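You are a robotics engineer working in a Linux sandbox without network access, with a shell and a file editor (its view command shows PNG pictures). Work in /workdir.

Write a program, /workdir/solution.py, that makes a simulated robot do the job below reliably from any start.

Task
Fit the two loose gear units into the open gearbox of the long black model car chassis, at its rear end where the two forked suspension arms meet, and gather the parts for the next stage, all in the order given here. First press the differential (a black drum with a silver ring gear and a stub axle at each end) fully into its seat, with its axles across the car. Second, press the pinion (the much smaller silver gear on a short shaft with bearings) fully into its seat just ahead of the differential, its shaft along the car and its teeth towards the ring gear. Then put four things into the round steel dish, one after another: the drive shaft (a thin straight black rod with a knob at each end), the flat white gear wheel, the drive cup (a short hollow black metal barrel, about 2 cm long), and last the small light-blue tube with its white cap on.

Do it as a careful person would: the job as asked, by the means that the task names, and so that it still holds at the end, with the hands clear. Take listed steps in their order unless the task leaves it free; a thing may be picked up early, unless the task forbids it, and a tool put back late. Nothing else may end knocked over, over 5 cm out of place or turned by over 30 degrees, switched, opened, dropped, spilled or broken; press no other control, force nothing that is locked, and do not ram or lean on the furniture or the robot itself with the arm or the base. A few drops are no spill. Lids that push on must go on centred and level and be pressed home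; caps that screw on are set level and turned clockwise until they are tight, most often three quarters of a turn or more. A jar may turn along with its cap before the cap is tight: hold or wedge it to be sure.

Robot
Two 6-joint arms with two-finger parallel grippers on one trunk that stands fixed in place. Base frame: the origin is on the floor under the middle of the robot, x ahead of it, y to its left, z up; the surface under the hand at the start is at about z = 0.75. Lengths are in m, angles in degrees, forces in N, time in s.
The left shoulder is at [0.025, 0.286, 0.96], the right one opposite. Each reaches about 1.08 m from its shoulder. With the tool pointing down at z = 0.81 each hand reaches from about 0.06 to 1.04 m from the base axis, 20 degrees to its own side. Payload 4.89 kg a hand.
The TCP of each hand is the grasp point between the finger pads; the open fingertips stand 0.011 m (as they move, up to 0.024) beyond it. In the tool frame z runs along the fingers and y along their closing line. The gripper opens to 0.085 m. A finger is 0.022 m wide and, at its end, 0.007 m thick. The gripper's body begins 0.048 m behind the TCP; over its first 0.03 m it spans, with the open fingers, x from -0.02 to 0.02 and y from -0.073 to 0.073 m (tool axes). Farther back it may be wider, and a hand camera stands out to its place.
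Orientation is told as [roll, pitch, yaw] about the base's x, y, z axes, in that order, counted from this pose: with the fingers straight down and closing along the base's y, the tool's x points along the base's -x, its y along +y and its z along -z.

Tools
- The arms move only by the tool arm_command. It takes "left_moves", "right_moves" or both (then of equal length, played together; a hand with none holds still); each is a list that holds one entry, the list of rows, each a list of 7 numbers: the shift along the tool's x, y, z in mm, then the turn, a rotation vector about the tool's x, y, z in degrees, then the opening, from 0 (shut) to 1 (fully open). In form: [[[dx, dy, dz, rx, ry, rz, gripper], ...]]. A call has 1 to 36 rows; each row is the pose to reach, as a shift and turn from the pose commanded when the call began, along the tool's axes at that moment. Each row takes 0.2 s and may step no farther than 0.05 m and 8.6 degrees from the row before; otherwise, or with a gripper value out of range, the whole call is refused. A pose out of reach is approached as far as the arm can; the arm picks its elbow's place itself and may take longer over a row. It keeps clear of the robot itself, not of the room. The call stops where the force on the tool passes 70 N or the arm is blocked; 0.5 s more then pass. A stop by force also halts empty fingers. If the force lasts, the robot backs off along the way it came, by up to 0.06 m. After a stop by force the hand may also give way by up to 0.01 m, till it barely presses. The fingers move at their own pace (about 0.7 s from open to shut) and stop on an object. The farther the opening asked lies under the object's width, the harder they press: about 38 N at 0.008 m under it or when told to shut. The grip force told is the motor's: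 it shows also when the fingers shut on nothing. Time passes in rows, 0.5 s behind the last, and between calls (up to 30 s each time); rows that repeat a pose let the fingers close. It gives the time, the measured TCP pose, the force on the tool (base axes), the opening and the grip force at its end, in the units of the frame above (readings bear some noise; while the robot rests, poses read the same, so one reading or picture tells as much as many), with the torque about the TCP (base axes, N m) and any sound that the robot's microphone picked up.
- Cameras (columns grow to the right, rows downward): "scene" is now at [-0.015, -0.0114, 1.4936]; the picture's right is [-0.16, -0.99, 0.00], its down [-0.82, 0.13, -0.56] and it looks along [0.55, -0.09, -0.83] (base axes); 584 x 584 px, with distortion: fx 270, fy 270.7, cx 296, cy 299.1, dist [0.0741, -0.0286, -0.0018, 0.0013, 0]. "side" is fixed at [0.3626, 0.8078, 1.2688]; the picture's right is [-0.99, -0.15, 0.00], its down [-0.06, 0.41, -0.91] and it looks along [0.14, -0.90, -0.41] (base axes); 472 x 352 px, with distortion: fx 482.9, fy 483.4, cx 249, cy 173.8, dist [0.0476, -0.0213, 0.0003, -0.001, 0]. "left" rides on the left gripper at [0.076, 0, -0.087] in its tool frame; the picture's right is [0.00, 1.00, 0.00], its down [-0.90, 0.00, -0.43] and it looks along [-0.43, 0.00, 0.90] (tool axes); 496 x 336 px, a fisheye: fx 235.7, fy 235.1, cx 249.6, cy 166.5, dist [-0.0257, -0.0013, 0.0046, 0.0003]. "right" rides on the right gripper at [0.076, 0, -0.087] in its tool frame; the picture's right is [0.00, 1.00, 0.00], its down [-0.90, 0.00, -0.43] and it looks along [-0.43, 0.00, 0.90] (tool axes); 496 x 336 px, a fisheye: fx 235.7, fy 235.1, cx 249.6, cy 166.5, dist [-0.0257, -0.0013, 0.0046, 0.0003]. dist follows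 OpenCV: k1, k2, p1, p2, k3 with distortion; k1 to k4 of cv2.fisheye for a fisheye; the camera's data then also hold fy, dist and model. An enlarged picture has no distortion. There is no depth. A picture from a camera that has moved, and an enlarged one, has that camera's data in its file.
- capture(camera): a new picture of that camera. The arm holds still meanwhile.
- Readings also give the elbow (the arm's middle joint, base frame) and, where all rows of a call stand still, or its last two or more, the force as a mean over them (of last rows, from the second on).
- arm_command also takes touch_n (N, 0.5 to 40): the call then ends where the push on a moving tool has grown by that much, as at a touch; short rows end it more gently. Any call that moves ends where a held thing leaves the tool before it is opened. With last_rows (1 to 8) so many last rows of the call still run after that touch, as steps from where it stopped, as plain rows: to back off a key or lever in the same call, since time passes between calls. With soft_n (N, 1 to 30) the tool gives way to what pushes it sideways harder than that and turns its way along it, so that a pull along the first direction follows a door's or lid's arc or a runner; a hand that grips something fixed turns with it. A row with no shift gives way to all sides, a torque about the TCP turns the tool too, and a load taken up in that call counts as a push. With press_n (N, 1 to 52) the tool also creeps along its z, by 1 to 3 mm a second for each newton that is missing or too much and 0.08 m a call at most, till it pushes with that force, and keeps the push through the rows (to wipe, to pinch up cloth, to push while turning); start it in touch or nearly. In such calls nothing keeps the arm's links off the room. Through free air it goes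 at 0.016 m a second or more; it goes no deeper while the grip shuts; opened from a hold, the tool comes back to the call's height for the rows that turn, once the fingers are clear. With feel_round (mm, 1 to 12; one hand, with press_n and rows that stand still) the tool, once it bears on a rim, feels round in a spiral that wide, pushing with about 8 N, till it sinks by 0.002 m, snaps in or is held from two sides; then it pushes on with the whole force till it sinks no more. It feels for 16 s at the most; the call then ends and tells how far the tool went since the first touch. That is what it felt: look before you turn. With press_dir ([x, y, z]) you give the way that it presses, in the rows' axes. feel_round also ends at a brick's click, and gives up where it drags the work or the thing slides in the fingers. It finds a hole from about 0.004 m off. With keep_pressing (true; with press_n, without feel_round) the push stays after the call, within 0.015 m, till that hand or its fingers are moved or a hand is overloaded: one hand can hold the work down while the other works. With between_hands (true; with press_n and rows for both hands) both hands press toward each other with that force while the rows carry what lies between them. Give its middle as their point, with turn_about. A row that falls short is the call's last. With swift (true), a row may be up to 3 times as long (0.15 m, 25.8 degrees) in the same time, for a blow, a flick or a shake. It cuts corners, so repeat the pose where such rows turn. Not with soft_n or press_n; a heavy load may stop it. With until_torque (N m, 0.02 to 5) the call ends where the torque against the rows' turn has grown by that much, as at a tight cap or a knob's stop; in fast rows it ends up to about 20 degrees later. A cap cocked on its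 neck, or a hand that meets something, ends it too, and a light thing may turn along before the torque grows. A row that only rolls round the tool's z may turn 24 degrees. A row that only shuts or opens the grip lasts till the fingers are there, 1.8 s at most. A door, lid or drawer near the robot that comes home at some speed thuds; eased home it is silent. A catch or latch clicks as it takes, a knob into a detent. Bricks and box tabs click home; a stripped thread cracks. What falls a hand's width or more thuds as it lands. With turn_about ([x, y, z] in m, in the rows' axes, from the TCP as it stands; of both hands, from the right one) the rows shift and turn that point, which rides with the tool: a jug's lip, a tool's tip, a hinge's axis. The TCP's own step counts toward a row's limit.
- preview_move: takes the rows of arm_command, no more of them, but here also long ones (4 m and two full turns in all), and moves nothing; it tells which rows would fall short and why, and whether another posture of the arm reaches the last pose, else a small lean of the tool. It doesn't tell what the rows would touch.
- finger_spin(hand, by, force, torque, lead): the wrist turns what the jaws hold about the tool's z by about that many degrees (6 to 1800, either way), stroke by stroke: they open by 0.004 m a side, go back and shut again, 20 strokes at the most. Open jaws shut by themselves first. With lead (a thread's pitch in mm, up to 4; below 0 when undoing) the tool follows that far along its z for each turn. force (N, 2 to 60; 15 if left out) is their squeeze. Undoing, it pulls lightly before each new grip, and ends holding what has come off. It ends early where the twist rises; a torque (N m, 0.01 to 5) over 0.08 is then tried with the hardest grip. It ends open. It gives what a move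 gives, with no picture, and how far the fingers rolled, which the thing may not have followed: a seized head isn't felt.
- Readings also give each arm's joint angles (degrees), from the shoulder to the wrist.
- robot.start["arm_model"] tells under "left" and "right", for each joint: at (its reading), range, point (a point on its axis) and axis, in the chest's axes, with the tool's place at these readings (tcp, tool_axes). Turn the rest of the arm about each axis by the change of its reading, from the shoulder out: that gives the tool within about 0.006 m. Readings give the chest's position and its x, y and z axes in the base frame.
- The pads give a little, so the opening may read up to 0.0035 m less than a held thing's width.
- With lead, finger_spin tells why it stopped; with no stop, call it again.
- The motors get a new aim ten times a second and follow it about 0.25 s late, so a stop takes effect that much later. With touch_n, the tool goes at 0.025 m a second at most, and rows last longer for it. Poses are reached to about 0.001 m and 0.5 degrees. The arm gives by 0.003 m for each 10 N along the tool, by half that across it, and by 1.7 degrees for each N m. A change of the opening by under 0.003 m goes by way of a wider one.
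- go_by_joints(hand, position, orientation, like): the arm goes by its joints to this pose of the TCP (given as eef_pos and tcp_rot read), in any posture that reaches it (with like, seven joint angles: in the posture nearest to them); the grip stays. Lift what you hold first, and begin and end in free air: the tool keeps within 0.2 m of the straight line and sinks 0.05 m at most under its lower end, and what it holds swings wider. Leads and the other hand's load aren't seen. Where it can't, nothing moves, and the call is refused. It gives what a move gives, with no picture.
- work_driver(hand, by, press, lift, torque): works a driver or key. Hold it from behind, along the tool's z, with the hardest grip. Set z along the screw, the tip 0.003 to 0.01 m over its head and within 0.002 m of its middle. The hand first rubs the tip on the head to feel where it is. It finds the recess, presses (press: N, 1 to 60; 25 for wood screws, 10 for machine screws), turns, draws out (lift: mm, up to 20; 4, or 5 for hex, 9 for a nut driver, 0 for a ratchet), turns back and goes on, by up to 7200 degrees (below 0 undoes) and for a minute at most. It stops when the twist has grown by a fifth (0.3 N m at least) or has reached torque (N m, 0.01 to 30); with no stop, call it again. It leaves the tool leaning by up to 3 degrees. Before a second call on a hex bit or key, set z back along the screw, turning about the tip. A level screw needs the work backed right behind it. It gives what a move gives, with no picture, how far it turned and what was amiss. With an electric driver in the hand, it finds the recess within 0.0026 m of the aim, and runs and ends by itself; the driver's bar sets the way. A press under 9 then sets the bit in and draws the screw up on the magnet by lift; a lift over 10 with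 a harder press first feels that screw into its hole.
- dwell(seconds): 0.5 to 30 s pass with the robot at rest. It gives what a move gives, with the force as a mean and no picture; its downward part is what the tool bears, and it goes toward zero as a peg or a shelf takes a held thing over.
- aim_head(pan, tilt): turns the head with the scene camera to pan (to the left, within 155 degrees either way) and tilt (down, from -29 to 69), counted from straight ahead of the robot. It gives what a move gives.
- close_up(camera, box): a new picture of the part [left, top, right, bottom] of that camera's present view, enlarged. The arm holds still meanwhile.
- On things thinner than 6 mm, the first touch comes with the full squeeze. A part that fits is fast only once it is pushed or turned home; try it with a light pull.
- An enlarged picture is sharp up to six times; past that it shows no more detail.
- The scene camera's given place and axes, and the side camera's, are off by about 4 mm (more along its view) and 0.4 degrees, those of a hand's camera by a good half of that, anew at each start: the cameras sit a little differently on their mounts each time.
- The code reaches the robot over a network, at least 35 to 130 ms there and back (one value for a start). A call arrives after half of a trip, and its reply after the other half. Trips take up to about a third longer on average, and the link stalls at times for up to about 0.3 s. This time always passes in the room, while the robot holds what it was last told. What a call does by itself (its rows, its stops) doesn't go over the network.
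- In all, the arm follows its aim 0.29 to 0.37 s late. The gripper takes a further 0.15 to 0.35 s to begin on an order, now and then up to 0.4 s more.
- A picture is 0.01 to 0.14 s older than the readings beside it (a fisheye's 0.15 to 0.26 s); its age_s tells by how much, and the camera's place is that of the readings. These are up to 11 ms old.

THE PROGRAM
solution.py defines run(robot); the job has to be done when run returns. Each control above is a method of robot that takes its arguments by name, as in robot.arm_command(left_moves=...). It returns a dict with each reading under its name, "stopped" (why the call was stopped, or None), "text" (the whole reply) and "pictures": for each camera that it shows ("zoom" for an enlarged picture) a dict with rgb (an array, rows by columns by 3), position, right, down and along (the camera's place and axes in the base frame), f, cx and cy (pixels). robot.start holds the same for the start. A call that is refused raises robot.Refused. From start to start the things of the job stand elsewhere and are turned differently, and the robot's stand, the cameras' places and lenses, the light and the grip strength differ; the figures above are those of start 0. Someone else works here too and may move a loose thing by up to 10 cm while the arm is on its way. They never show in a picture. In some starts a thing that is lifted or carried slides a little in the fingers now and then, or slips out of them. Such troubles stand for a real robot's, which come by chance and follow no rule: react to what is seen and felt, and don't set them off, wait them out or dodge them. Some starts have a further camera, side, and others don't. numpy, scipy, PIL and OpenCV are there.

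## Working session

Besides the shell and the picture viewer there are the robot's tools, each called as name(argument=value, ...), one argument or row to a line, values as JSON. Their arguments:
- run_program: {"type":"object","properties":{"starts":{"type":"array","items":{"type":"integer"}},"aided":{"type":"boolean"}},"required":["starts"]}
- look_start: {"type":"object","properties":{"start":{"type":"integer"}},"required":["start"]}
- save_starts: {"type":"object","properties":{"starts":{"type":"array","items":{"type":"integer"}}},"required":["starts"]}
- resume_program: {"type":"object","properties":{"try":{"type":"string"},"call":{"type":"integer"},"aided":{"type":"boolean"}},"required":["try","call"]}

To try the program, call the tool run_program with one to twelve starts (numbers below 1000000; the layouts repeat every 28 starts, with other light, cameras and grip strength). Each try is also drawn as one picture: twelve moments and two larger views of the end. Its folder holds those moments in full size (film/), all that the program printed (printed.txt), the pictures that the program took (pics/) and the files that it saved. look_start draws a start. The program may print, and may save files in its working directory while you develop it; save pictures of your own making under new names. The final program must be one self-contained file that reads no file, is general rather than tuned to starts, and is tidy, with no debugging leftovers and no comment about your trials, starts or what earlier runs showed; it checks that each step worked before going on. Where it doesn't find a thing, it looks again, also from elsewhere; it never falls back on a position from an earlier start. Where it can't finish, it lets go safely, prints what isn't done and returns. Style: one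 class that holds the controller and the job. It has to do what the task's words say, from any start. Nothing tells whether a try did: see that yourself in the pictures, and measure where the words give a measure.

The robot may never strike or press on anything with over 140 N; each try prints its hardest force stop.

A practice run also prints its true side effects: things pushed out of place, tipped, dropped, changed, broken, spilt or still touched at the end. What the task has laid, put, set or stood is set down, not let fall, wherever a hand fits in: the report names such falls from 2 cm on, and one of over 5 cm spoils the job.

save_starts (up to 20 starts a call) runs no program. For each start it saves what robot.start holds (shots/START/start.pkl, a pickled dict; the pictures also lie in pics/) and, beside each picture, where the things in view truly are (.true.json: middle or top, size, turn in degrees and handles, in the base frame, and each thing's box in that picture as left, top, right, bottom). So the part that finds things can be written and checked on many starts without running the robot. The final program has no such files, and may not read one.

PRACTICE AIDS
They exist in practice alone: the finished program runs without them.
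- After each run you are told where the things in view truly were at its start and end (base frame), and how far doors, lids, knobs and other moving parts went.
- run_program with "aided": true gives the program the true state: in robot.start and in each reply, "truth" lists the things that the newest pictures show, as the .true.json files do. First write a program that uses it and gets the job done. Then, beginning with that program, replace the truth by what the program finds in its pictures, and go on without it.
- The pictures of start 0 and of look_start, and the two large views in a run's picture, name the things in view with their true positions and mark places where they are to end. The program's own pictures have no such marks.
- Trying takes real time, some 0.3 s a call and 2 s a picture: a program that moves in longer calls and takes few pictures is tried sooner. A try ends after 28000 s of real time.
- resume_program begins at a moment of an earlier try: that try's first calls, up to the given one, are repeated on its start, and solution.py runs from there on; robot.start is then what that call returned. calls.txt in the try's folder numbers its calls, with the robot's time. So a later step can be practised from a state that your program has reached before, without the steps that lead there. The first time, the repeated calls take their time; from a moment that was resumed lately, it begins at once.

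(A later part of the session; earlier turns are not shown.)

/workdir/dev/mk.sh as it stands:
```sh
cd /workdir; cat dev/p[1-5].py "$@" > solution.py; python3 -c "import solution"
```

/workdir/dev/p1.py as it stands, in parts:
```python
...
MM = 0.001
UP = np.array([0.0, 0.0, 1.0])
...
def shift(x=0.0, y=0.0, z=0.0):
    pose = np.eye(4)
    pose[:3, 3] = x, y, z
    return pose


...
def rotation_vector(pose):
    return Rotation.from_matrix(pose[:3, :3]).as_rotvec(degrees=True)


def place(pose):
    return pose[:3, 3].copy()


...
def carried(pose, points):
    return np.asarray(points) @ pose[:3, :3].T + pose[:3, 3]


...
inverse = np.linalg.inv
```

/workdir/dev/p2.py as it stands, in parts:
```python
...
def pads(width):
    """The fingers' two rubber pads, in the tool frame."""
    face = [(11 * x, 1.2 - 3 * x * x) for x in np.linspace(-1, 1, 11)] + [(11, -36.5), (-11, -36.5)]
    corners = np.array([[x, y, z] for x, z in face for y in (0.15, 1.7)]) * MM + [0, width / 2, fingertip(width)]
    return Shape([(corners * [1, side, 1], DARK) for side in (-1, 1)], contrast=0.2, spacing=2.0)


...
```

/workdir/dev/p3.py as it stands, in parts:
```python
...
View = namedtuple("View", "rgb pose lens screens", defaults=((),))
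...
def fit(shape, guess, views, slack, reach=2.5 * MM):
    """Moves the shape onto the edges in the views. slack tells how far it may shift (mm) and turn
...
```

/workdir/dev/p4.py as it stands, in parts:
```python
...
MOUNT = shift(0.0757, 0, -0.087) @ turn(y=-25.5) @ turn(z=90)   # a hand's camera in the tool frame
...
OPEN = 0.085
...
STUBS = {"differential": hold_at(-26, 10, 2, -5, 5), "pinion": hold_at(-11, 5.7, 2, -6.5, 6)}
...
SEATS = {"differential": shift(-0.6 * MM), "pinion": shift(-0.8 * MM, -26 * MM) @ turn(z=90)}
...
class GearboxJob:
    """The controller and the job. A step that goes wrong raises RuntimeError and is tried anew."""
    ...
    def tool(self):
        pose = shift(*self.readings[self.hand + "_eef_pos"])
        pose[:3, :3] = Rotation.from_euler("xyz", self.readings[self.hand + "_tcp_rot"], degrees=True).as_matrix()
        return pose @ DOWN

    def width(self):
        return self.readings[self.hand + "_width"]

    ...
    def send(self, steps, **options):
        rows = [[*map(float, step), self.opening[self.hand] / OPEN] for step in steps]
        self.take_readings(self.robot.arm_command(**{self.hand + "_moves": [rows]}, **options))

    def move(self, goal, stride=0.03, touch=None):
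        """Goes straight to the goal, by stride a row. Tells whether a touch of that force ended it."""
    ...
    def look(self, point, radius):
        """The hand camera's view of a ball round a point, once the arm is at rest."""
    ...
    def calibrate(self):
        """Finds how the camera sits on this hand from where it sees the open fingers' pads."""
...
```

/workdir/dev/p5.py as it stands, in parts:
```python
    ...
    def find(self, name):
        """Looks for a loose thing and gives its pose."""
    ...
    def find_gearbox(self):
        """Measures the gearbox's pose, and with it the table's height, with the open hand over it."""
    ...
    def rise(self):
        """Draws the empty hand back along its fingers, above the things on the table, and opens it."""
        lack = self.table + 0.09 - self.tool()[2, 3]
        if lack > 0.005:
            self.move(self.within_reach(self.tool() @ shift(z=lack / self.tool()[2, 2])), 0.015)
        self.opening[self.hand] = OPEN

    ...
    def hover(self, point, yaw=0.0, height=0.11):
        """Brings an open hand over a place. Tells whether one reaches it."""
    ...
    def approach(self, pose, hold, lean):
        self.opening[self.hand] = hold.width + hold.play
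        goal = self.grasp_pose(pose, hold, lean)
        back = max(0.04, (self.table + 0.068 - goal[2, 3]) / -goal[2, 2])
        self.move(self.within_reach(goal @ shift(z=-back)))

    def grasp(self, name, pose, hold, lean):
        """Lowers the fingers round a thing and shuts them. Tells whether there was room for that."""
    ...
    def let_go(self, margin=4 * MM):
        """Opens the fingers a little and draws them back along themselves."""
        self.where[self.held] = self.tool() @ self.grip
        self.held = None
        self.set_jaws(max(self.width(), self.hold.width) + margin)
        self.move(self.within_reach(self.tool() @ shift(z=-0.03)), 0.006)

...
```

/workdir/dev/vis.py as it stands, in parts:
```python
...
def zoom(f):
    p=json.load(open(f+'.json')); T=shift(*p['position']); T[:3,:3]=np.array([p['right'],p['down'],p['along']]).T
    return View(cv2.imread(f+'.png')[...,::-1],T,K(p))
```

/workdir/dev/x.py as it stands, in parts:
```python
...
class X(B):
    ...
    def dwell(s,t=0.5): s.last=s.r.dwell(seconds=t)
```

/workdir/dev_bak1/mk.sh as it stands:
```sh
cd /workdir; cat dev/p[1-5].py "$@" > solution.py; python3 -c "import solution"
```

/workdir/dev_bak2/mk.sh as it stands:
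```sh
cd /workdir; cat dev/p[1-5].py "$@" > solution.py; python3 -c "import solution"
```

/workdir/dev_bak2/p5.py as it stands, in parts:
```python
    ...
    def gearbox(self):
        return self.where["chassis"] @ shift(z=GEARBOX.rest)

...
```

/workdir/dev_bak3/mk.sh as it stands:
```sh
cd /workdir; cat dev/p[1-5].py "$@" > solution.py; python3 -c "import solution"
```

View /workdir/runs/033_start106/film.png

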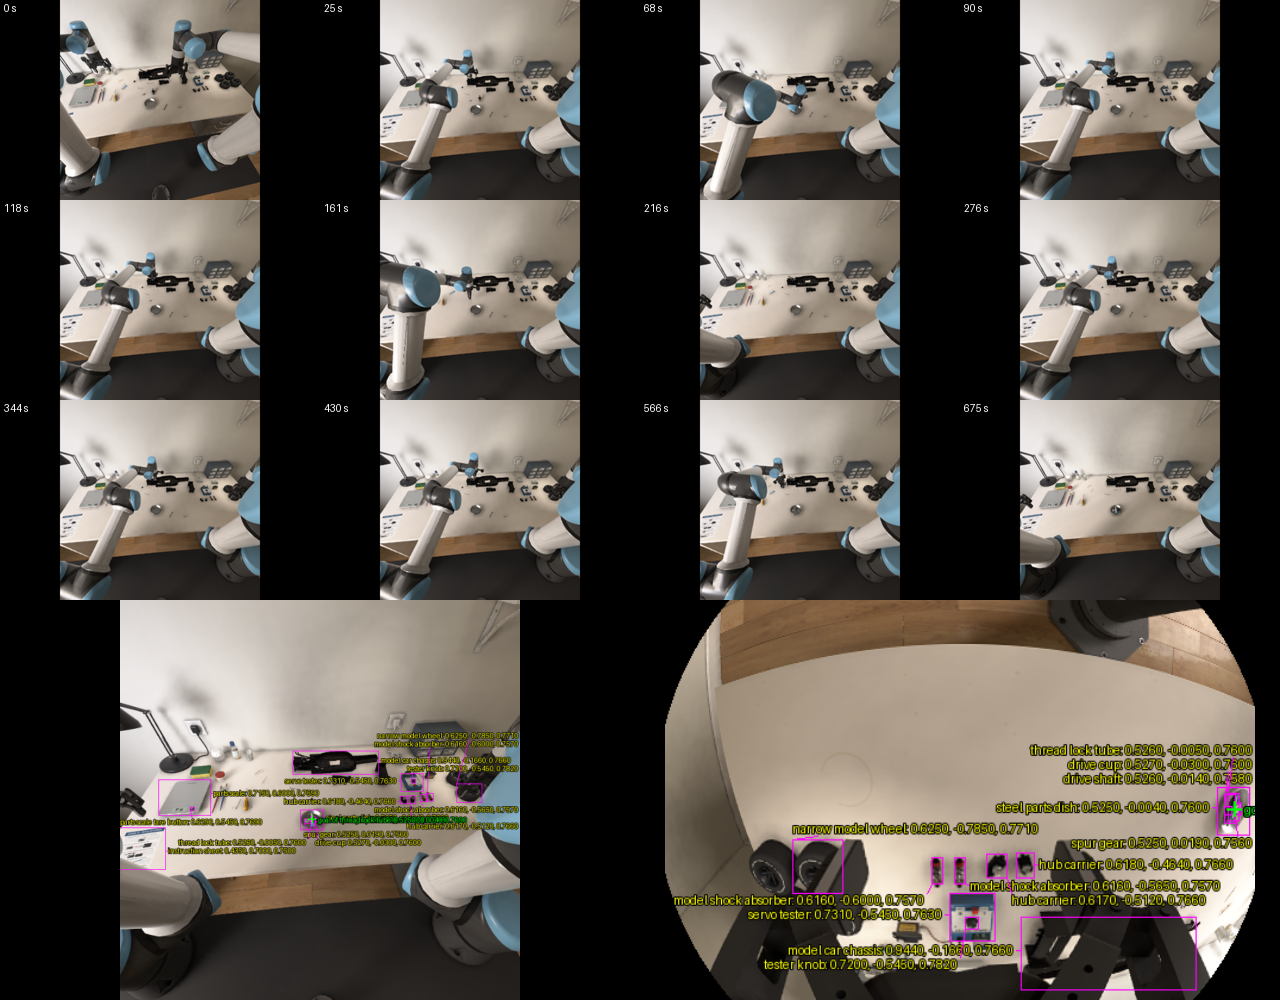

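```bash
cd /workdir && cp solution.py final_033.py && for d in runs/033_start*; do echo $d $(tail -1 $d/calls.txt); done; ls dev; cat dev/e_wh.py | head -50
```

```text
runs/033_start106 329 675.3 s arm_command
runs/033_start200 204 397.2 s arm_command
runs/033_start201 257 479.7 s arm_command
runs/033_start202 229 438.2 s arm_command
runs/033_start203 211 426.9 s arm_command
runs/033_start205 210 416.1 s arm_command
runs/033_start206 218 432.2 s arm_command
runs/033_start207 302 620.4 s arm_command
runs/033_start208 211 409.8 s arm_command
runs/033_start209 219 419.7 s arm_command
runs/033_start64 204 379.0 s arm_command
runs/033_start82 216 401.5 s arm_command
ba.py
ba2.py
base.py
cams.py
dbg.py
e1.py
e2.py
e3.py
e4.py
e5.py
e6.py
e7.py
e8.py
e_force.py
e_noise.py
e_prev.py
e_pull.py
e_roll.py
e_roll2.py
e_roll3.py
e_wh.py
ed.py
ev.py
h_drop.py
h_mix.py
lst.py
lst2.py
meas.py
meas2.py
mk.sh
mkres.py
mont.py
p1.py
p2.py
p3.py
p4.py
p5.py
sum.sh
sum2.sh
t1.py
t10.py
t11.py
t12.py
t13.py
t14.py
t15.py
t16.py
t17.py
t18.py
t19.py
t2.py
t20.py
t21.py
t3.py
t4.py
t5.py
t6.py
t7.py
t8.py
t9.py
vis.py
x.py

def run(robot):
    J=GearboxJob(robot); restore(J,robot); log=open('log.txt','w')
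    name=NAME
    def T(tag):
        o=robot.close_up(camera=J.hand,box=[150,120,350,320]); t={x['name']:x for x in o['truth']}
        u=t.get({'pinion':'pinion in its bearings'}.get(name,name),{}); c=t.get({'pinion':'pinion shaft'}.get(name,'crown gear'),{}); d=t.get('crown gear',{})
        print(tag,np.round(carried(inverse(J.gearbox),carried(J.tool(),fingertip(0)*UP))*1000,1),J.width(),u.get('centre'),d.get('centre'),u.get('tilt'),c.get('now'),c.get('axis'),'SNAP'*bool(J.snapped),'stop'*bool(J.readings['stopped']),file=log,flush=True)
    sd=J.send
    def send(steps,**k):
        sd(steps,**k)
        if J.held and len(steps) in (12,16): T(J.readings['time'])
    J.send=send
    J.work_home(name,ALONG); T('end')
```

```bash
cd /workdir && cat dev/mkres.py; cat dev/e_pull.py | head -30
```

```text
# prints a snippet that restores the job's memory from a v-file
import sys,pickle,numpy as np
d=pickle.load(open(sys.argv[1]+'.pkl','rb'))
import glob,os
M={}
for f in sorted(glob.glob(os.path.dirname(sys.argv[1])+'/v*.pkl')):
    e=pickle.load(open(f,'rb'))
    if e['mount'] is not None: M[e['hand']]=e['mount'].tolist()
    M.update({k:v.tolist() for k,v in e.get('mounts',{}).items()})
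print(f'''
def restore(J,robot):
    J.hand={d['hand']!r}; J.table={float(d['table'])}
    J.mount={{k:np.array(v) for k,v in {M!r}.items()}}
    J.where={{k:np.array(v) for k,v in { {k:v.tolist() for k,v in d['where'].items()}!r}.items()}}
    J.gearbox=np.array({d['gearbox'].tolist()!r}); J.home={{k:np.array(v) for k,v in { {k:v.tolist() for k,v in d['home'].items()}!r}.items()}}
    for c in ('scene','left','right'): robot.start.setdefault('pictures',{{}})[c]=robot.capture(camera=c)['pictures'][c]
    J.take_readings(robot.dwell(seconds=.5))
''')

def run(robot):
    J=GearboxJob(robot); restore(J,robot); log=open('log.txt','w')
    def F(tag):
        J.take_readings(robot.dwell(seconds=2)); print(tag,np.round(J.tool()[2,3]*1000,1),J.readings[J.hand+'_wrist_force'],J.snapped,file=log,flush=True)
    lg=J.let_go
    def pull(*a):
        for k in range(2):
            for dz in (0,2,2,2,-1,-2,-3):
                if dz: J.send([[0,0,-dz,0,0,0]]*2)
                F(f'{J.held} {dz}')
        lg(*a)
    for name in SEATS:
        pose=J.gearbox@SEATS[name]
        J.approach(pose,STUBS[name],0.0); print(J.grasp(name,pose,STUBS[name],0.0),file=log); pull(); J.rise()
    J.let_go=pull
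    J.work_home('pinion',0.0)
```

```bash
cd /workdir && cat > dev/e_insp.py <<'E'


def run(robot):
    for c in ('scene','left','right'): robot.start.setdefault('pictures',{})[c]=robot.capture(camera=c)['pictures'][c]
    J=GearboxJob(robot); T={}
    cu=robot.close_up
    class Proxy:
        def __getattr__(s,k): return getattr(robot,k)
        def close_up(s,**k):
            o=cu(**k); T.update({t['name']:t for t in o.get('truth') or []}); return o
    J.robot=Proxy(); J.hand='left'; J.calibrate(); J.find_gearbox()
    v=J.look(place(J.gearbox@shift(y=-0.01)),0.045); cv2.imwrite('insp_gearbox.png',v.rgb[...,::-1])
    out=[]
    for n,k in (('differential','differential'),('pinion','pinion in its bearings')):
        if k in T: out.append(f"{n} {np.round(carried(inverse(J.gearbox@SEATS[n]),T[k]['centre'])*1000,1)} z{T[k]['centre'][2]} tilt{T[k]['tilt']}")
    for name in SEATS:
        pose=J.gearbox@SEATS[name]
        J.approach(pose,STUBS[name],0.0); ok=J.grasp(name,pose,STUBS[name],0.0)
        s=J.tool(); J.move(shift(z=3*MM)@s,0.001)
        load=-np.mean([robot.dwell(seconds=2)[J.hand+'_wrist_force'][2] for _ in range(3)]); J.move(s,0.001)
        out.append(f"{name} pull {load:.1f}N newsnap {J.snapped}"); J.let_go(); J.rise()
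    d=J.find('dish'); J.hover(place(d),0,0.09); v=J.look(place(d),0.06); cv2.imwrite('insp_dish.png',v.rgb[...,::-1])
    print(' | '.join(out))
E
sh dev/mk.sh dev/e_insp.py
```

```text
(no output)
```

resume_program(
  try="033_start106",
  call=329,
  aided=true,
)

```text
start 106: the program ran to its end; ended at 778 s after 65 calls; force stops 0; side effects: none; picture: runs/034_start106/film.png
truly, at the start (base frame, m): model car chassis middle [0.943, -0.171, 0.766], turned -179.0 degrees; drive shaft middle [0.47, -0.136, 0.753], turned -34.0 degrees; steel parts dish middle [0.525, -0.004, 0.76], turned -160.0 degrees; spur gear middle [0.45, -0.262, 0.752], turned 117.0 degrees; drive cup middle [0.854, 0.132, 0.756], turned 47.0 degrees; thread lock tube middle [0.779, 0.238, 0.756], turned 39.0 degrees; small screwdriver middle [0.685, 0.314, 0.758], turned 7.0 degrees; white cap middle [0.76, 0.261, 0.758], turned 39.0 degrees; 3 mm silver hex key middle [0.662, 0.359, 0.751], turned -10.0 degrees; art brush middle [0.715, 0.43, 0.755], turned 2.0 degrees; art brush middle [0.7, 0.458, 0.755], turned -1.0 degrees; grease pot lid middle [0.85, 0.47, 0.779], turned -80.0 degrees; grease pot middle [0.85, 0.47, 0.765], turned -80.0 degrees; parts scale tare button middle [0.629, 0.545, 0.769], slid to -0.0 (shut 0.0, open 0.002); steel washer middle [0.552, -0.013, 0.755], turned -160.0 degrees; 2 mm black hex key middle [0.75, 0.075, 0.751], turned -102.0 degrees
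truly, at the end (base frame, m): model car chassis middle [0.943, -0.165, 0.766], turned -179.0 degrees; drive shaft middle [0.526, -0.014, 0.758], turned 0.0 degrees; steel parts dish middle [0.525, -0.004, 0.76], turned -160.0 degrees; spur gear middle [0.525, 0.019, 0.756], turned -156.0 degrees; drive cup middle [0.527, -0.03, 0.76], turned 0.0 degrees; thread lock tube middle [0.526, -0.005, 0.76], turned -91.0 degrees; grub screw middle [0.529, -0.025, 0.764], turned to 0.0 degrees (shut 0.0, open 400.0); white cap middle [0.556, -0.005, 0.761], turned -91.0 degrees; steel washer middle [0.549, 0.007, 0.755], turned -120.0 degrees; steel washer middle [0.552, -0.013, 0.754], turned -160.0 degrees; 2 mm black hex key middle [0.75, 0.075, 0.751], turned -102.0 degrees; instruction sheet middle [0.435, 0.7, 0.75], its own corners [[0.323, 0.763, 0.75], [0.338, 0.615, 0.75], [0.547, 0.637, 0.75], [0.532, 0.784, 0.75]], 100% lying open; parts scale tare button middle [0.629, 0.545, 0.769], slid to -0.0 (shut 0.0, open 0.002); gearbox cover middle [0.788, -0.182, 0.761], turned 176.0 degrees; small screwdriver middle [0.685, 0.314, 0.758], turned 7.0 degrees; right suspension arm middle [0.891, 0.024, 0.779], turned to -0.0 degrees (shut 0.0, open 22.0)
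truly, parts that move: parts scale tare button slides from 0 (shut) to 2 (open) mm: -0 at the start, -0 to -0 on the way, -0 at the end; crown gear turns from 0 (shut) to 360 (open) degrees: -0 at the start, -1.3 to 0.7 on the way, -1.3 at the end; shock absorber rod slides from 0 (shut) to 11 (open) mm: -0 at the start, -0 to -0 on the way, -0 at the end; tester knob turns from 0 (shut) to 135 (open) degrees: 45 at the start, 45 to 45 on the way, 45 at the end; left suspension arm turns from 0 (shut) to 22 (open) degrees: -0 at the start, -0 to -0 on the way, -0 at the end; right suspension arm turns from 0 (shut) to 22 (open) degrees: -0 at the start, -0 to -0 on the way, -0 at the end; pinion shaft turns from 0 (shut) to 360 (open) degrees: -0 at the start, -332.5 to -0 on the way, -330.7 at the end; tester switch slides from 0 (shut) to 10 (open) mm: 0 at the start, 0 to 0 on the way, 0 at the end
differential [0.3 0.4 0.3] z0.782 tilt0 | pinion [0.4 0.  0.3] z0.782 tilt0 | differential pull 2.1N newsnap False | pinion pull 0.5N newsnap True
```

```bash
cd /workdir && cat > dev/e_insp2.py <<'E'


def run(robot):
    for c in ('scene','left','right'): robot.start.setdefault('pictures',{})[c]=robot.capture(camera=c)['pictures'][c]
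    J=GearboxJob(robot); T={}; log=open('log.txt','w')
    J.hand='left'; J.calibrate(); J.find_gearbox()
    def F(tag):
        f=np.mean([robot.dwell(seconds=2)[J.hand+'_wrist_force'] for _ in range(3)],axis=0)
        o=robot.close_up(camera=J.hand,box=[150,120,350,320]); t={x['name']:x for x in o['truth']}
        print(tag,np.round(place(J.tool())*1000,1),np.round(f,1),J.width(),J.snapped,[(t[k]['centre'],t[k]['tilt']) for k in ('pinion in its bearings','differential','model car chassis') if k in t],file=log,flush=True); J.snapped=False
    name='pinion'
    pose=J.gearbox@SEATS[name]
    J.approach(pose,STUBS[name],0.0); F('free'); J.grasp(name,pose,STUBS[name],0.0); F('grasp')
    s=J.tool()
    for k in range(2):
        for dz in (.5,1,1.5,2,2.5,3,2,1,0):
            J.move(shift(z=dz*MM)@s,0.001); F(dz)
    J.let_go(); J.rise()
E
sh dev/mk.sh dev/e_insp2.py
```

```text
(no output)
```

resume_program(
  try="033_start106",
  call=329,
  aided=true,
)

```text
start 106: the program ran to its end; ended at 894 s after 128 calls; force stops 0; side effects: none; picture: runs/035_start106/film.png
truly, at the start (base frame, m): model car chassis middle [0.943, -0.171, 0.766], turned -179.0 degrees; drive shaft middle [0.47, -0.136, 0.753], turned -34.0 degrees; steel parts dish middle [0.525, -0.004, 0.76], turned -160.0 degrees; spur gear middle [0.45, -0.262, 0.752], turned 117.0 degrees; drive cup middle [0.854, 0.132, 0.756], turned 47.0 degrees; thread lock tube middle [0.779, 0.238, 0.756], turned 39.0 degrees; small screwdriver middle [0.685, 0.314, 0.758], turned 7.0 degrees; white cap middle [0.76, 0.261, 0.758], turned 39.0 degrees; 3 mm silver hex key middle [0.662, 0.359, 0.751], turned -10.0 degrees; art brush middle [0.715, 0.43, 0.755],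 turned 2.0 degrees; art brush middle [0.7, 0.458, 0.755], turned -1.0 degrees; grease pot lid middle [0.85, 0.47, 0.779], turned -80.0 degrees; grease pot middle [0.85, 0.47, 0.765], turned -80.0 degrees; parts scale tare button middle [0.629, 0.545, 0.769], slid to -0.0 (shut 0.0, open 0.002); steel washer middle [0.552, -0.013, 0.755], turned -160.0 degrees; 2 mm black hex key middle [0.75, 0.075, 0.751], turned -102.0 degrees
truly, at the end (base frame, m): model car chassis middle [0.944, -0.166, 0.766], turned -179.0 degrees; drive shaft middle [0.526, -0.014, 0.758], turned 0.0 degrees; steel parts dish middle [0.525, -0.004, 0.76], turned -160.0 degrees; spur gear middle [0.525, 0.019, 0.756], turned -156.0 degrees; drive cup middle [0.527, -0.03, 0.76], turned 0.0 degrees; thread lock tube middle [0.526, -0.005, 0.76], turned -91.0 degrees; pinion in its bearings middle [0.942, -0.006, 0.782], turned -178.0 degrees; pinion shaft middle [0.942, -0.005, 0.782], turned to -339.8 degrees (shut 0.0, open 360.0); crown gear middle [0.945, 0.02, 0.782], turned to -4.9 degrees (shut 0.0, open 360.0); right suspension arm middle [0.892, 0.024, 0.779], turned to -0.0 degrees (shut 0.0, open 22.0); left suspension arm middle [0.988, 0.024, 0.777], turned to -0.0 degrees (shut 0.0, open 22.0); gearbox cover middle [0.788, -0.182, 0.761], turned 176.0 degrees; model shock absorber middle [0.616, -0.565, 0.757], turned -90.0 degrees; hub carrier middle [0.617, -0.512, 0.766], turned -120.0 degrees; model shock absorber middle [0.616, -0.6, 0.757], turned -90.0 degrees; hub carrier middle [0.618, -0.464, 0.766], turned -70.0 degrees
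truly, parts that move: parts scale tare button slides from 0 (shut) to 2 (open) mm: -0 at the start, -0 to -0 on the way, -0 at the end; shock absorber rod slides from 0 (shut) to 11 (open) mm: -0 at the start, -0 to -0 on the way, -0 at the end; tester switch slides from 0 (shut) to 10 (open) mm: 0 at the start, 0 to 0 on the way, 0 at the end; tester knob turns from 0 (shut) to 135 (open) degrees: 45 at the start, 45 to 45 on the way, 45 at the end; crown gear turns from 0 (shut) to 360 (open) degrees: -1.2 at the start, -4.9 to -1.2 on the way, -4.9 at the end; right suspension arm turns from 0 (shut) to 22 (open) degrees: -0 at the start, -0 to -0 on the way, -0 at the end; left suspension arm turns from 0 (shut) to 22 (open) degrees: -0 at the start, -0 to -0 on the way, -0 at the end; pinion shaft turns from 0 (shut) to 360 (open) degrees: -332.5 at the start, -344.5 to -331.6 on the way, -339.8 at the end
```

```bash
cd /workdir && cat runs/035_start106/log.txt; sed -n 60,215p runs/033_start106/calls.txt | awk '{printf "%s:%s%s ", $1,$2,substr($4,1,1)}'
```

```text
free [924.  -16.3 841.5] [0.2 0.1 0.3] 0.012 False [([0.942, -0.006, 0.782], 0), ([0.944, -0.166, 0.766], 0)]
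grasp [935.7 -21.5 802.7] [0.5 0.6 0. ] 0.006 False [([0.941, -0.006, 0.782], 0), ([0.943, -0.166, 0.766], 0)]
0.5 [935.7 -21.5 802.7] [0.8 0.6 0.3] 0.006 False [([0.941, -0.006, 0.782], 0), ([0.943, -0.166, 0.766], 0)]
1 [935.8 -20.4 802.9] [-0.1 -0.1 -2.6] 0.006 False [([0.942, -0.006, 0.782], 0), ([0.943, -0.165, 0.766], 0)]
1.5 [935.4 -21.8 804.6] [0.2 0.3 0.1] 0.006 False [([0.941, -0.007, 0.784], 4), ([0.943, -0.166, 0.766], 0)]
2 [936.5 -21.7 804.6] [-0.5  0.3 -0.7] 0.006 False [([0.942, -0.007, 0.784], 3), ([0.943, -0.166, 0.766], 0)]
2.5 [935.1 -21.4 804.5] [ 0.5  0.4 -0.4] 0.006 False [([0.941, -0.006, 0.784], 3), ([0.943, -0.166, 0.766], 0)]
3 [935.5 -20.2 805.7] [0.2 0.4 0.1] 0.006 False [([0.941, -0.005, 0.785], 3), ([0.943, -0.166, 0.766], 0)]
2 [935.7 -21.4 805.2] [1.1 0.5 0.2] 0.006 False [([0.941, -0.006, 0.784], 1), ([0.943, -0.166, 0.766], 0)]
1 [935.6 -22.1 803.9] [ 0.3  1.2 -0.4] 0.006 False [([0.941, -0.007, 0.783], 1), ([0.943, -0.166, 0.766], 0)]
0 [935.4 -22.2 802.6] [-0.6 -0.1 -0.3] 0.006 True [([0.941, -0.007, 0.782], 0), ([0.943, -0.167, 0.766], 0)]
0.5 [936.8 -21.4 803.1] [-0.2 -0.1 -2.8] 0.006 False [([0.943, -0.006, 0.782], 0), ([0.943, -0.166, 0.766], 0)]
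1 [936.2 -20.9 804.4] [ 0.2  0.  -0.1] 0.006 False [([0.942, -0.006, 0.784], 1), ([0.943, -0.165, 0.766], 0)]
1.5 [934.2 -22.1 804.7] [0.8 0.  0.1] 0.006 False [([0.94, -0.007, 0.784], 5), ([0.943, -0.166, 0.766], 0)]
2 [935.1 -21.4 804.5] [-0.2 -0.  -0.5] 0.006 False [([0.941, -0.006, 0.783], 2), ([0.943, -0.166, 0.766], 0)]
2.5 [936.1 -21.5 804.7] [-0.7  0.3 -0.3] 0.006 False [([0.942, -0.006, 0.784], 5), ([0.943, -0.166, 0.766], 0)]
3 [936.9 -21.6 805.6] [-0.6  0.1 -0. ] 0.006 False [([0.943, -0.007, 0.785], 4), ([0.943, -0.166, 0.766], 0)]
2 [935.2 -21.3 805.1] [-0.3 -0.3 -0.2] 0.006 False [([0.941, -0.006, 0.784], 1), ([0.943, -0.166, 0.766], 0)]
1 [935.5 -22.  804. ] [-0.   0.3 -0.3] 0.006 False [([0.941, -0.007, 0.782], 0), ([0.943, -0.167, 0.766], 0)]
0 [936.1 -21.2 803. ] [ 0.6 -1.4  2.6] 0.006 False [([0.942, -0.006, 0.782], 0), ([0.944, -0.166, 0.766], 0)]
60:106.6a 61:108.7a 62:110.5a 63:112.2a 64:118.2a 65:120.0a 66:121.3a 67:122.3d 68:122.4c 69:123.8d 70:123.9c 71:134.1a 72:135.2d 73:135.2c 74:139.7a 75:140.8d 76:140.9c 77:143.6a 78:144.8a 79:147.7a 80:148.9a 81:150.2a 82:151.5a 83:152.7a 84:154.0a 85:155.2a 86:156.5a 87:157.8a 88:159.4a 89:161.5a 90:163.3a 91:167.4a 92:168.5d 93:168.6c 94:169.9d 95:170.1c 96:171.9a 97:173.0d 98:173.1c 99:174.8a 100:176.1a 101:177.4a 102:178.6a 103:180.7a 104:181.9a 105:185.1a 106:186.9a 107:189.2a 108:190.8a 109:192.7a 110:194.0a 111:201.0a 112:202.9a 113:204.3a 114:208.8a 115:209.9d 116:209.9c 117:211.4d 118:211.5c 119:216.2a 120:222.4a 121:223.5d 122:223.6c 123:225.3a 124:226.3d 125:226.4c 126:230.7a 127:231.8d 128:231.8c 129:239.7a 130:246.4a 131:248.8a 132:250.1a 133:253.1a 134:254.4a 135:255.6a 136:256.9a 137:258.1a 138:259.4a 139:261.1a 140:264.1a 141:268.0a 142:271.8a 143:275.7a 144:279.5a 145:283.4a 146:287.2a 147:291.1a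 148:294.9a 149:298.8a 150:302.6a 151:306.5a 152:310.4a 153:314.2a 154:318.1a 155:321.9a 156:325.8a 157:327.6a 158:330.2d 159:332.8d 160:335.3d 161:337.9d 162:340.4d 163:342.5a 164:343.8a 165:346.0a 166:347.7a 167:349.3a 168:355.9a 169:357.9a 170:359.2a 171:363.7a 172:364.7d 173:364.8c 174:366.2d 175:366.3c 176:370.9a 177:377.2a 178:378.3d 179:378.3c 180:380.0a 181:381.0d 182:381.1c 183:385.4a 184:386.5d 185:386.6c 186:394.3a 187:400.8a 188:403.3a 189:404.6a 190:407.6a 191:408.9a 192:410.2a 193:411.8a 194:414.9a 195:416.5a 196:418.8a 197:420.4a 198:422.3a 199:428.5a 200:430.3a 201:431.6a 202:436.4a 203:437.5a 204:438.6d 205:438.6c 206:438.7c 207:438.8c 208:438.9c 209:439.0c 210:439.0c 211:439.1c 212:441.8a 213:446.9a 214:447.9d 215:448.0c 
```

```bash
cd /workdir && cat > dev/insp_core.py <<'E'


def inspect(J,robot):
    T={}
    J.hand='left'
    if 'left' not in J.mount: J.calibrate()
    J.find_gearbox()
    v=J.look(place(J.gearbox@shift(y=-0.01)),0.045); cv2.imwrite('insp_gearbox.png',v.rgb[...,::-1])
    T={t['name']:t for t in robot.close_up(camera=J.hand,box=[150,120,350,320]).get('truth') or []}
    out=[]
    for n,k in (('differential','differential'),('pinion','pinion in its bearings')):
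        if k in T: out.append(f"{n} {np.round(carried(inverse(J.gearbox@SEATS[n]),T[k]['centre'])*1000,1)} tilt{T[k]['tilt']}")
    for name in ('pinion','differential'):
        pose=J.gearbox@SEATS[name]; J.snapped=False
        J.approach(pose,STUBS[name],0.0); ok=J.grasp(name,pose,STUBS[name],0.0)
        s=J.tool(); up=s[:3,:3].T@UP; loads=[]
        for k in range(12):
            loads.append(round(-float(np.mean([robot.dwell(seconds=2)[J.hand+'_wrist_force'][2] for _ in range(2)])),1))
            if loads[-1]>1.4: break
            J.send([[*up*0.3,0,0,0]]*2)
        J.send([[*up*-0.3*k,0,0,0]]*2)
        out.append(f"{name} {'FAST' if loads[-1]>1.4 else 'LOOSE?'} {loads}{' resnap'*J.snapped}"); J.let_go(); J.rise()
    d=J.find('dish'); J.hover(place(d),0,0.09); v=J.look(place(d),0.06); cv2.imwrite('insp_dish.png',v.rgb[...,::-1])
    print('INSPECT',' | '.join(out))
E
cat > dev/e_insp.py <<'E'


def run(robot):
    for c in ('scene','left','right'): robot.start.setdefault('pictures',{})[c]=robot.capture(camera=c)['pictures'][c]
    inspect(GearboxJob(robot),robot)
E
sh dev/mk.sh dev/insp_core.py dev/e_insp.py
```

```text
(no output)
```

resume_program(
  try="033_start207",
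  call=302,
  aided=true,
)

```text
start 207: the program ran to its end; ended at 804 s after 102 calls; force stops 0; side effects: none; picture: runs/036_start207/film.png
truly, at the start (base frame, m): model car chassis middle [0.893, -0.271, 0.766], turned -179.0 degrees; drive shaft middle [0.483, -0.195, 0.753], turned 45.0 degrees; steel parts dish middle [0.507, -0.033, 0.76], turned -70.0 degrees; spur gear middle [0.404, -0.292, 0.752], turned -95.0 degrees; drive cup middle [0.804, 0.032, 0.756], turned 47.0 degrees; thread lock tube middle [0.729, 0.138, 0.756], turned 39.0 degrees; gearbox cover middle [0.738, -0.282, 0.761], turned 176.0 degrees; model rear wing middle [0.74, -0.5, 0.781], turned -6.0 degrees; small screwdriver middle [0.635, 0.214, 0.758], turned 7.0 degrees; 3 mm silver hex key middle [0.612, 0.259, 0.751], turned -10.0 degrees; white cap middle [0.71, 0.161, 0.758], turned 39.0 degrees; steel washer middle [0.517, -0.006, 0.755], turned -70.0 degrees; steel washer middle [0.495, -0.01, 0.755], turned -30.0 degrees; crown gear middle [0.617, -0.15, 0.765], turned to -0.0 degrees (shut 0.0, open 360.0); wheel nut middle [0.565, -0.565, 0.78], turned -70.0 degrees; differential middle [0.614, -0.15, 0.764], turned 180.0 degrees
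truly, at the end (base frame, m): model car chassis middle [0.893, -0.271, 0.766], turned -180.0 degrees; drive shaft middle [0.509, -0.041, 0.757], turned 0.0 degrees; steel parts dish middle [0.507, -0.033, 0.76], turned -71.0 degrees; spur gear middle [0.509, -0.007, 0.758], turned -5.0 degrees; drive cup middle [0.508, -0.056, 0.76], turned 0.0 degrees; thread lock tube middle [0.505, -0.028, 0.76], turned -90.0 degrees; grub screw middle [0.511, -0.051, 0.764], turned to 0.0 degrees (shut 0.0, open 400.0); white cap middle [0.535, -0.028, 0.762], turned -90.0 degrees; steel washer middle [0.516, -0.005, 0.755], turned -70.0 degrees; steel washer middle [0.496, -0.006, 0.755], turned -33.0 degrees; 2 mm black hex key middle [0.7, -0.025, 0.751], turned -102.0 degrees; instruction sheet middle [0.385, 0.6, 0.75], its own corners [[0.273, 0.663, 0.75], [0.288, 0.515, 0.75], [0.497, 0.537, 0.75], [0.482, 0.684, 0.75]], 100% lying open; small screwdriver middle [0.635, 0.214, 0.758], turned 7.0 degrees; parts scale tare button middle [0.579, 0.445, 0.769], slid to -0.0 (shut 0.0, open 0.002); 3 mm silver hex key middle [0.612, 0.259, 0.751], turned -10.0 degrees; gearbox cover middle [0.738, -0.282, 0.761], turned 176.0 degrees
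truly, parts that move: crown gear turns from 0 (shut) to 360 (open) degrees: -0 at the start, -0 to 1.5 on the way, 1.5 at the end; parts scale tare button slides from 0 (shut) to 2 (open) mm: -0 at the start, -0 to -0 on the way, -0 at the end; shock absorber rod slides from 0 (shut) to 11 (open) mm: -0 at the start, -0 to -0 on the way, -0 at the end; tester switch slides from 0 (shut) to 10 (open) mm: 0 at the start, 0 to 0 on the way, 0 at the end; right suspension arm turns from 0 (shut) to 22 (open) degrees: -0 at the start, -0 to -0 on the way, -0 at the end; left suspension arm turns from 0 (shut) to 22 (open) degrees: -0 at the start, -0 to -0 on the way, -0 at the end; pinion shaft turns from 0 (shut) to 360 (open) degrees: -0 at the start, -333.1 to 0.6 on the way, -330.3 at the end; tester knob turns from 0 (shut) to 135 (open) degrees: 45 at the start, 45 to 45 on the way, 45 at the end
INSPECT differential [-0.4 -0.5  2.5] tilt0 | pinion [-0.5  1.4  2.5] tilt0 | pinion LOOSE? [-0.2, 0.1, -0.3, -0.7, 0.2, -0.2, -0.1, -0.2, -0.2, -0.1, 0.4, 0.2] | differential FAST [-0.2, -0.1, 0.2, 2.0]
```

resume_program(
  try="033_start201",
  call=257,
  aided=true,
)

```text
start 201: the program ran to its end; ended at 702 s after 123 calls; force stops 0; side effects: none; picture: runs/037_start201/film.png
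truly, at the start (base frame, m): model car chassis middle [0.893, -0.221, 0.766], turned -179.0 degrees; drive shaft middle [0.519, -0.268, 0.753], turned -166.0 degrees; steel parts dish middle [0.437, 0.041, 0.76], turned 57.0 degrees; spur gear middle [0.341, -0.242, 0.752], turned 33.0 degrees; drive cup middle [0.804, 0.082, 0.756], turned 47.0 degrees; thread lock tube middle [0.729, 0.188, 0.756], turned 39.0 degrees; small screwdriver middle [0.635, 0.264, 0.758], turned 7.0 degrees; white cap middle [0.71, 0.211, 0.758], turned 39.0 degrees; model rear wing middle [0.74, -0.45, 0.781], turned -6.0 degrees; 3 mm silver hex key middle [0.612, 0.309, 0.751], turned -10.0 degrees; cocktail stick middle [0.773, 0.192, 0.751], turned -18.0 degrees; gearbox cover middle [0.738, -0.232, 0.761], turned 176.0 degrees; 2 mm black hex key middle [0.7, 0.025, 0.751], turned -102.0 degrees; pinion shaft middle [0.6, 0.001, 0.756], turned to -0.0 degrees (shut 0.0, open 360.0); pinion in its bearings middle [0.6, 0.0, 0.756], turned 180.0 degrees; art brush middle [0.665, 0.38, 0.755], turned 2.0 degrees
truly, at the end (base frame, m): model car chassis middle [0.893, -0.222, 0.766], turned -179.0 degrees; drive shaft middle [0.436, 0.031, 0.758], turned 180.0 degrees; steel parts dish middle [0.437, 0.041, 0.76], turned 57.0 degrees; spur gear middle [0.437, 0.064, 0.756], turned 114.0 degrees; drive cup middle [0.435, 0.017, 0.76], turned 0.0 degrees; thread lock tube middle [0.436, 0.042, 0.76], turned -93.0 degrees; grub screw middle [0.438, 0.021, 0.764], turned to 0.0 degrees (shut 0.0, open 400.0); white cap middle [0.465, 0.041, 0.762], turned -93.0 degrees; steel washer middle [0.425, 0.017, 0.755], turned 97.0 degrees; steel washer middle [0.41, 0.032, 0.754],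 turned 57.0 degrees; instruction sheet middle [0.385, 0.65, 0.75], its own corners [[0.273, 0.713, 0.75], [0.288, 0.565, 0.75], [0.497, 0.587, 0.75], [0.482, 0.734, 0.75]], 100% lying open; 2 mm black hex key middle [0.7, 0.025, 0.751], turned -102.0 degrees; small screwdriver middle [0.635, 0.264, 0.758], turned 7.0 degrees; parts scale tare button middle [0.579, 0.495, 0.769], slid to -0.0 (shut 0.0, open 0.002); 3 mm silver hex key middle [0.612, 0.309, 0.751], turned -10.0 degrees; parts scale middle [0.665, 0.55, 0.759], turned -90.0 degrees
truly, parts that move: pinion shaft turns from 0 (shut) to 360 (open) degrees: -0 at the start, -0 to 9.2 on the way, 9.2 at the end; parts scale tare button slides from 0 (shut) to 2 (open) mm: -0 at the start, -0 to -0 on the way, -0 at the end; tester knob turns from 0 (shut) to 135 (open) degrees: 45 at the start, 45 to 45 on the way, 45 at the end; tester switch slides from 0 (shut) to 10 (open) mm: 0 at the start, 0 to 0 on the way, 0 at the end; shock absorber rod slides from 0 (shut) to 11 (open) mm: -0 at the start, -0 to -0 on the way, -0 at the end; right suspension arm turns from 0 (shut) to 22 (open) degrees: -0 at the start, -0 to -0 on the way, -0 at the end; left suspension arm turns from 0 (shut) to 22 (open) degrees: -0 at the start, -0 to -0 on the way, -0 at the end; crown gear turns from 0 (shut) to 360 (open) degrees: -0 at the start, -6.6 to 0.3 on the way, 0.3 at the end
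INSPECT differential [-0.1 -0.5  3.5] tilt0 | pinion [-0.5  1.1  3.5] tilt0 | pinion LOOSE? [0.1, -0.1, -0.3, -0.4, -0.4, -0.0, 0.6, 0.0, -0.1, -0.8, -0.1, 0.1] resnap | differential LOOSE? [-0.0, -0.0, 0.9, 0.2, -0.3, 0.7, 0.6, 0.6, 0.6, 0.8, 0.2, 0.3]
```

resume_program(
  try="033_start206",
  call=218,
  aided=true,
)

```text
start 206: the program crashed; ended at 547 s after 67 calls; force stops 0; side effects: none; picture: runs/038_start206/film.png
truly, at the start (base frame, m): model car chassis middle [0.843, -0.171, 0.766], turned -179.0 degrees; drive shaft middle [0.433, -0.164, 0.753], turned -172.0 degrees; steel parts dish middle [0.444, 0.025, 0.76], turned 40.0 degrees; spur gear middle [0.403, -0.237, 0.752], turned -141.0 degrees; drive cup middle [0.754, 0.132, 0.756], turned 47.0 degrees; thread lock tube middle [0.679, 0.238, 0.756], turned 39.0 degrees; model rear wing middle [0.69, -0.4, 0.781], turned -6.0 degrees; small screwdriver middle [0.585, 0.314, 0.758], turned 7.0 degrees; 3 mm silver hex key middle [0.562, 0.359, 0.751], turned -10.0 degrees; white cap middle [0.66, 0.261, 0.758], turned 39.0 degrees; gearbox cover middle [0.688, -0.182, 0.761], turned 176.0 degrees; art brush middle [0.615, 0.43, 0.755], turned 2.0 degrees; hub carrier middle [0.518, -0.464, 0.766], turned -70.0 degrees; cocktail stick middle [0.723, 0.242, 0.751], turned -18.0 degrees; nine volt battery middle [0.669, -0.529, 0.778], turned -90.0 degrees; art brush middle [0.6, 0.458, 0.755], turned -1.0 degrees
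truly, at the end (base frame, m): model car chassis middle [0.843, -0.171, 0.766], turned -179.0 degrees; drive shaft middle [0.444, 0.015, 0.757], turned -180.0 degrees; steel parts dish middle [0.444, 0.027, 0.76], turned 41.0 degrees; spur gear middle [0.444, 0.05, 0.756], turned -58.0 degrees; drive cup middle [0.444, 0.001, 0.76], turned 0.0 degrees; thread lock tube middle [0.442, 0.028, 0.76], turned -92.0 degrees; pinion in its bearings middle [0.842, -0.011, 0.782], turned -179.0 degrees; pinion shaft middle [0.842, -0.01, 0.782], turned to 0.4 degrees (shut 0.0, open 360.0); differential middle [0.843, 0.015, 0.782], turned -180.0 degrees; crown gear middle [0.846, 0.015, 0.782], turned to 18.8 degrees (shut 0.0, open 360.0); left suspension arm middle [0.888, 0.019, 0.777], turned to -0.0 degrees (shut 0.0, open 22.0); right suspension arm middle [0.793, 0.019, 0.779], turned to -0.0 degrees (shut 0.0, open 22.0); gearbox cover middle [0.688, -0.182, 0.761], turned 176.0 degrees; 2 mm black hex key middle [0.65, 0.075, 0.751], turned -102.0 degrees; model shock absorber middle [0.516, -0.565, 0.757], turned -90.0 degrees; hub carrier middle [0.517, -0.512, 0.766], turned -120.0 degrees
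truly, parts that move: parts scale tare button slides from 0 (shut) to 2 (open) mm: -0 at the start, -0 to -0 on the way, -0 at the end; tester switch slides from 0 (shut) to 10 (open) mm: 0 at the start, 0 to 0 on the way, 0 at the end; tester knob turns from 0 (shut) to 135 (open) degrees: 45 at the start, 45 to 45 on the way, 45 at the end; shock absorber rod slides from 0 (shut) to 11 (open) mm: -0 at the start, -0 to -0 on the way, -0 at the end; right suspension arm turns from 0 (shut) to 22 (open) degrees: -0 at the start, -0 to -0 on the way, -0 at the end; left suspension arm turns from 0 (shut) to 22 (open) degrees: -0 at the start, -0 to -0 on the way, -0 at the end; crown gear turns from 0 (shut) to 360 (open) degrees: -0 at the start, -0 to 19.3 on the way, 18.8 at the end; pinion shaft turns from 0 (shut) to 360 (open) degrees: -0 at the start, -0 to 0.4 on the way, 0.4 at the end
Traceback (most recent call last):
  File "solution.py", line 973, in run
    inspect(GearboxJob(robot),robot)
    ~~~~~~~^^^^^^^^^^^^^^^^^^^^^^^^^
  File "solution.py", line 966, in inspect
    out.append(f"{name} {'FAST' if loads[-1]>1.4 else 'LOOSE?'} {loads}{' resnap'*J.snapped}"); J.let_go(); J.rise()
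                                                                                                ~~~~~~~~^^
  File "solution.py", line 738, in let_go
    self.where[self.held] = self.tool() @ self.grip
                            ~~~~~~~~~~~~^~~~~~~~~~~
ValueError: matmul: Input operand 1 does not have enough dimensions (has 0, gufunc core with signature (n?,k),(k,m?)->(n?,m?) requires 1)
```

```bash
cd /workdir && ls runs/037_start201/pics | head -40; python3 - <<'E'
import cv2,numpy as np
ims=[cv2.resize(cv2.imread(f'runs/{d}/insp_gearbox.png'),(420,420)) for d in ('034_start106','036_start207','037_start201','038_start206')]
cv2.imwrite('/tmp/m.png',np.hstack(ims))
E
```

```text
298_scene.json
298_scene.png
299_left.json
299_left.png
300_right.json
300_right.png
303_zoom.json
303_zoom.png
307_zoom.json
307_zoom.png
308_zoom.json
308_zoom.png
309_zoom.json
309_zoom.png
310_zoom.json
310_zoom.png
311_zoom.json
311_zoom.png
312_zoom.json
312_zoom.png
313_zoom.json
313_zoom.png
317_zoom.json
317_zoom.png
319_zoom.json
319_zoom.png
321_zoom.json
321_zoom.png
322_zoom.json
322_zoom.png
424_zoom.json
424_zoom.png
427_zoom.json
427_zoom.png
```

View /tmp/m.png

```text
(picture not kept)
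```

```bash
cd /workdir && for d in runs/029_start* runs/024_start*; do echo $d; grep -A1 "look.*sight_gearbox" $d/log.txt | grep "  fit" | sed -E 's/ +/ /g; s/\[ /[/' | awk '{printf "  %s z=%s(%s)", $1,$5,$NF}'; echo; done
```

```text
runs/029_start100
  25.5 z=781.6](1.00)  65.1 z=781.7](1.00)  103.2 z=781.8](1.00)  139.2 z=782.2](1.00)
runs/029_start101
  29.3 z=781.3](1.00)  89.3 z=781.4](1.00)  168.3 z=781.5](1.00)  206.9 z=781.3](1.00)  294.0 z=781.7](1.00)  342.0 z=781.8](1.00)
runs/029_start102
  25.2 z=781.5](1.00)  74.8 z=781.6](1.00)  111.0 z=781.4](1.00)  146.2 z=781.6](1.00)
runs/029_start27
  26.2 z=781.5](1.00)  66.6 z=781.7](1.00)  100.0 z=781.4](1.00)  155.0 z=781.5](1.00)  218.8 z=782.1](1.00)  263.4 z=781.8](1.00)  401.0 z=781.6](1.00)
runs/029_start36
  26.6 z=781.2](1.00)  69.1 z=781.5](1.00)  107.2 z=781.8](1.00)  146.1 z=782.(1.00)
runs/029_start41
  28.8 z=781.4](1.00)  82.8 z=781.6](1.00)  117.4 z=781.6](1.00)  163.1 z=781.6](1.00)  220.9 z=781.9](1.00)
runs/029_start43
  27.4 z=781.3](1.00)  71.7 z=781.4](1.00)  112.7 z=781.5](1.00)  161.8 z=781.8](1.00)
runs/029_start44
  26.2 z=781.3](1.00)  67.1 z=781.4](1.00)  99.2 z=781.6](1.00)  146.6 z=781.9](1.00)
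runs/029_start45
  27.5 z=781.4](1.00)  79.8 z=781.5](1.00)  112.8 z=781.8](1.00)  150.0 z=781.9](1.00)
runs/029_start46
  25.7 z=781.6](1.00)  66.3 z=781.6](1.00)  101.7 z=781.8](1.00)  148.8 z=782.3](1.00)
runs/029_start54
  26.6 z=781.3](1.00)  67.5 z=781.5](1.00)  98.9 z=781.6](1.00)  154.7 z=781.7](1.00)  232.9 z=781.8](1.00)  271.1 z=781.5](1.00)  405.0 z=781.4](1.00)
runs/029_start78
  28.4 z=781.5](1.00)  85.1 z=781.4](0.98)  130.1 z=781.5](1.00)  188.1 z=781.4](0.98)  219.2 z=781.5](1.00)  267.7 z=781.8](1.00)
runs/024_start21
  27.4 z=781.7](1.00)  58.0 z=781.7](1.00)  109.2 z=781.8](1.00)  150.7 z=781.8](1.00)  187.1 z=782.1](1.00)  221.3 z=781.7](1.00)  274.3 z=782.1](1.00)  314.0 z=782.3](1.00)  355.7 z=781.9](1.00)
runs/024_start23
  25.9 z=781.5](1.00)  55.8 z=781.5](1.00)  100.4 z=781.2](1.00)  149.8 z=781.5](1.00)  184.4 z=781.3](1.00)  217.0 z=781.5](1.00)  330.2 z=781.4](1.00)  401.8 z=781.3](1.00)  435.2 z=781.5](1.00)  479.9 z=781.5](1.00)  523.6 z=781.9](1.00)
runs/024_start24
  26.4 z=781.3](1.00)  56.0 z=781.4](1.00)  102.7 z=781.5](0.69)  109.5 z=781.4](0.83)  168.7 z=781.5](1.00)  212.9 z=781.6](1.00)  256.8 z=781.6](1.00)  294.7 z=781.3](1.00)  327.2 z=781.3](1.00)  387.6 z=781.4](1.00)  424.3 z=781.7](1.00)  463.9 z=781.7](1.00)
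runs/024_start25
  27.0 z=781.3](1.00)  56.7 z=781.6](1.00)  102.0 z=781.4](0.82)  159.6 z=781.7](1.00)  204.4 z=781.5](1.00)  238.7 z=781.3](1.00)  354.4 z=781.7](1.00)  471.1 z=781.6](1.00)  532.6 z=781.7](1.00)  573.3 z=781.7](1.00)  625.2 z=781.7](1.00)  663.4 z=781.9](1.00)
```

```bash
cd /workdir && ls runs/033_start201/pics | head -8; python3 - <<'E'
import cv2,numpy as np,json,glob
from final_033 import *
np.set_printoptions(precision=2,suppress=True)
ims=[]
for f in sorted(glob.glob('runs/033_start201/pics/*zoom.png'))[:1]+['runs/037_start201/pics/303_zoom.png']+sorted(glob.glob('runs/033_start207/pics/*zoom.png'))[:1]+sorted(glob.glob('runs/036_start207/pics/*zoom.png'))[:1]:
    p=json.load(open(f[:-3]+'json')); im=cv2.imread(f); ims.append(cv2.resize(im,(450,450)))
    lens=np.array([[p["f"], 0, p["cx"] - 0.5], [0, p["f"], p["cy"] - 0.5], [0, 0, 1]])
    view=View(im[...,::-1],MOUNT,lens)
    fits=[fit(pads(OPEN), shift(z=z), [view], (5, 5, 5, 0, 0, 0), reach=8 * MM) for z in (-0.005, 0, 0.005)]
    rough=max(fits,key=lambda f:f[1])[0]
    pose,seen=fit(pads(OPEN), rough, [view], (2, 2, 2, 0.3, 0.3, 0.3), reach=MM)
    print(f,place(pose)*1000,rotation_vector(pose),seen,p.get('age_s'))
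cv2.imwrite('/tmp/m.png',np.hstack(ims))
E
head -12 runs/037_start201/calls.txt | tail -12; grep -n "" runs/037_start201/calls.txt | sed -n 258,270p
```

```text
000_left.json
000_left.png
000_right.json
000_right.png
000_scene.json
000_scene.png
000_side.json
000_side.png
runs/033_start201/pics/003_zoom.png [1.68 2.53 0.25] [-0.03  0.08 -0.01] 0.9655172413793104 0.206
runs/037_start201/pics/303_zoom.png [1.72 2.49 0.24] [-0.02  0.12 -0.03] 0.970502866123598 0.215
runs/033_start207/pics/003_zoom.png [-1.75  0.18 -0.7 ] [-0.12 -0.09 -0.1 ] 0.9687275014935093 0.174
runs/036_start207/pics/353_zoom.png [-1.98  0.15 -0.44] [-0.12 -0.12 -0.11] 0.9802501997232277 0.181
1 3.0 s arm_command
2 4.0 s dwell
3 4.1 s close_up
4 6.4 s arm_command
5 9.3 s arm_command
6 10.4 s dwell
7 10.4 s close_up
8 12.7 s arm_command
9 14.1 s arm_command
10 15.2 s aim_head
11 16.2 s dwell
12 16.2 s close_up
258:258 479.8 s capture
259:259 479.9 s capture
260:260 479.9 s capture
261:261 482.1 s arm_command
262:262 483.1 s dwell
263:263 483.2 s close_up
264:264 485.5 s arm_command
265:265 486.6 s aim_head
266:266 487.6 s dwell
267:267 487.7 s close_up
268:268 487.7 s close_up
269:269 487.8 s close_up
270:270 487.9 s close_up
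```

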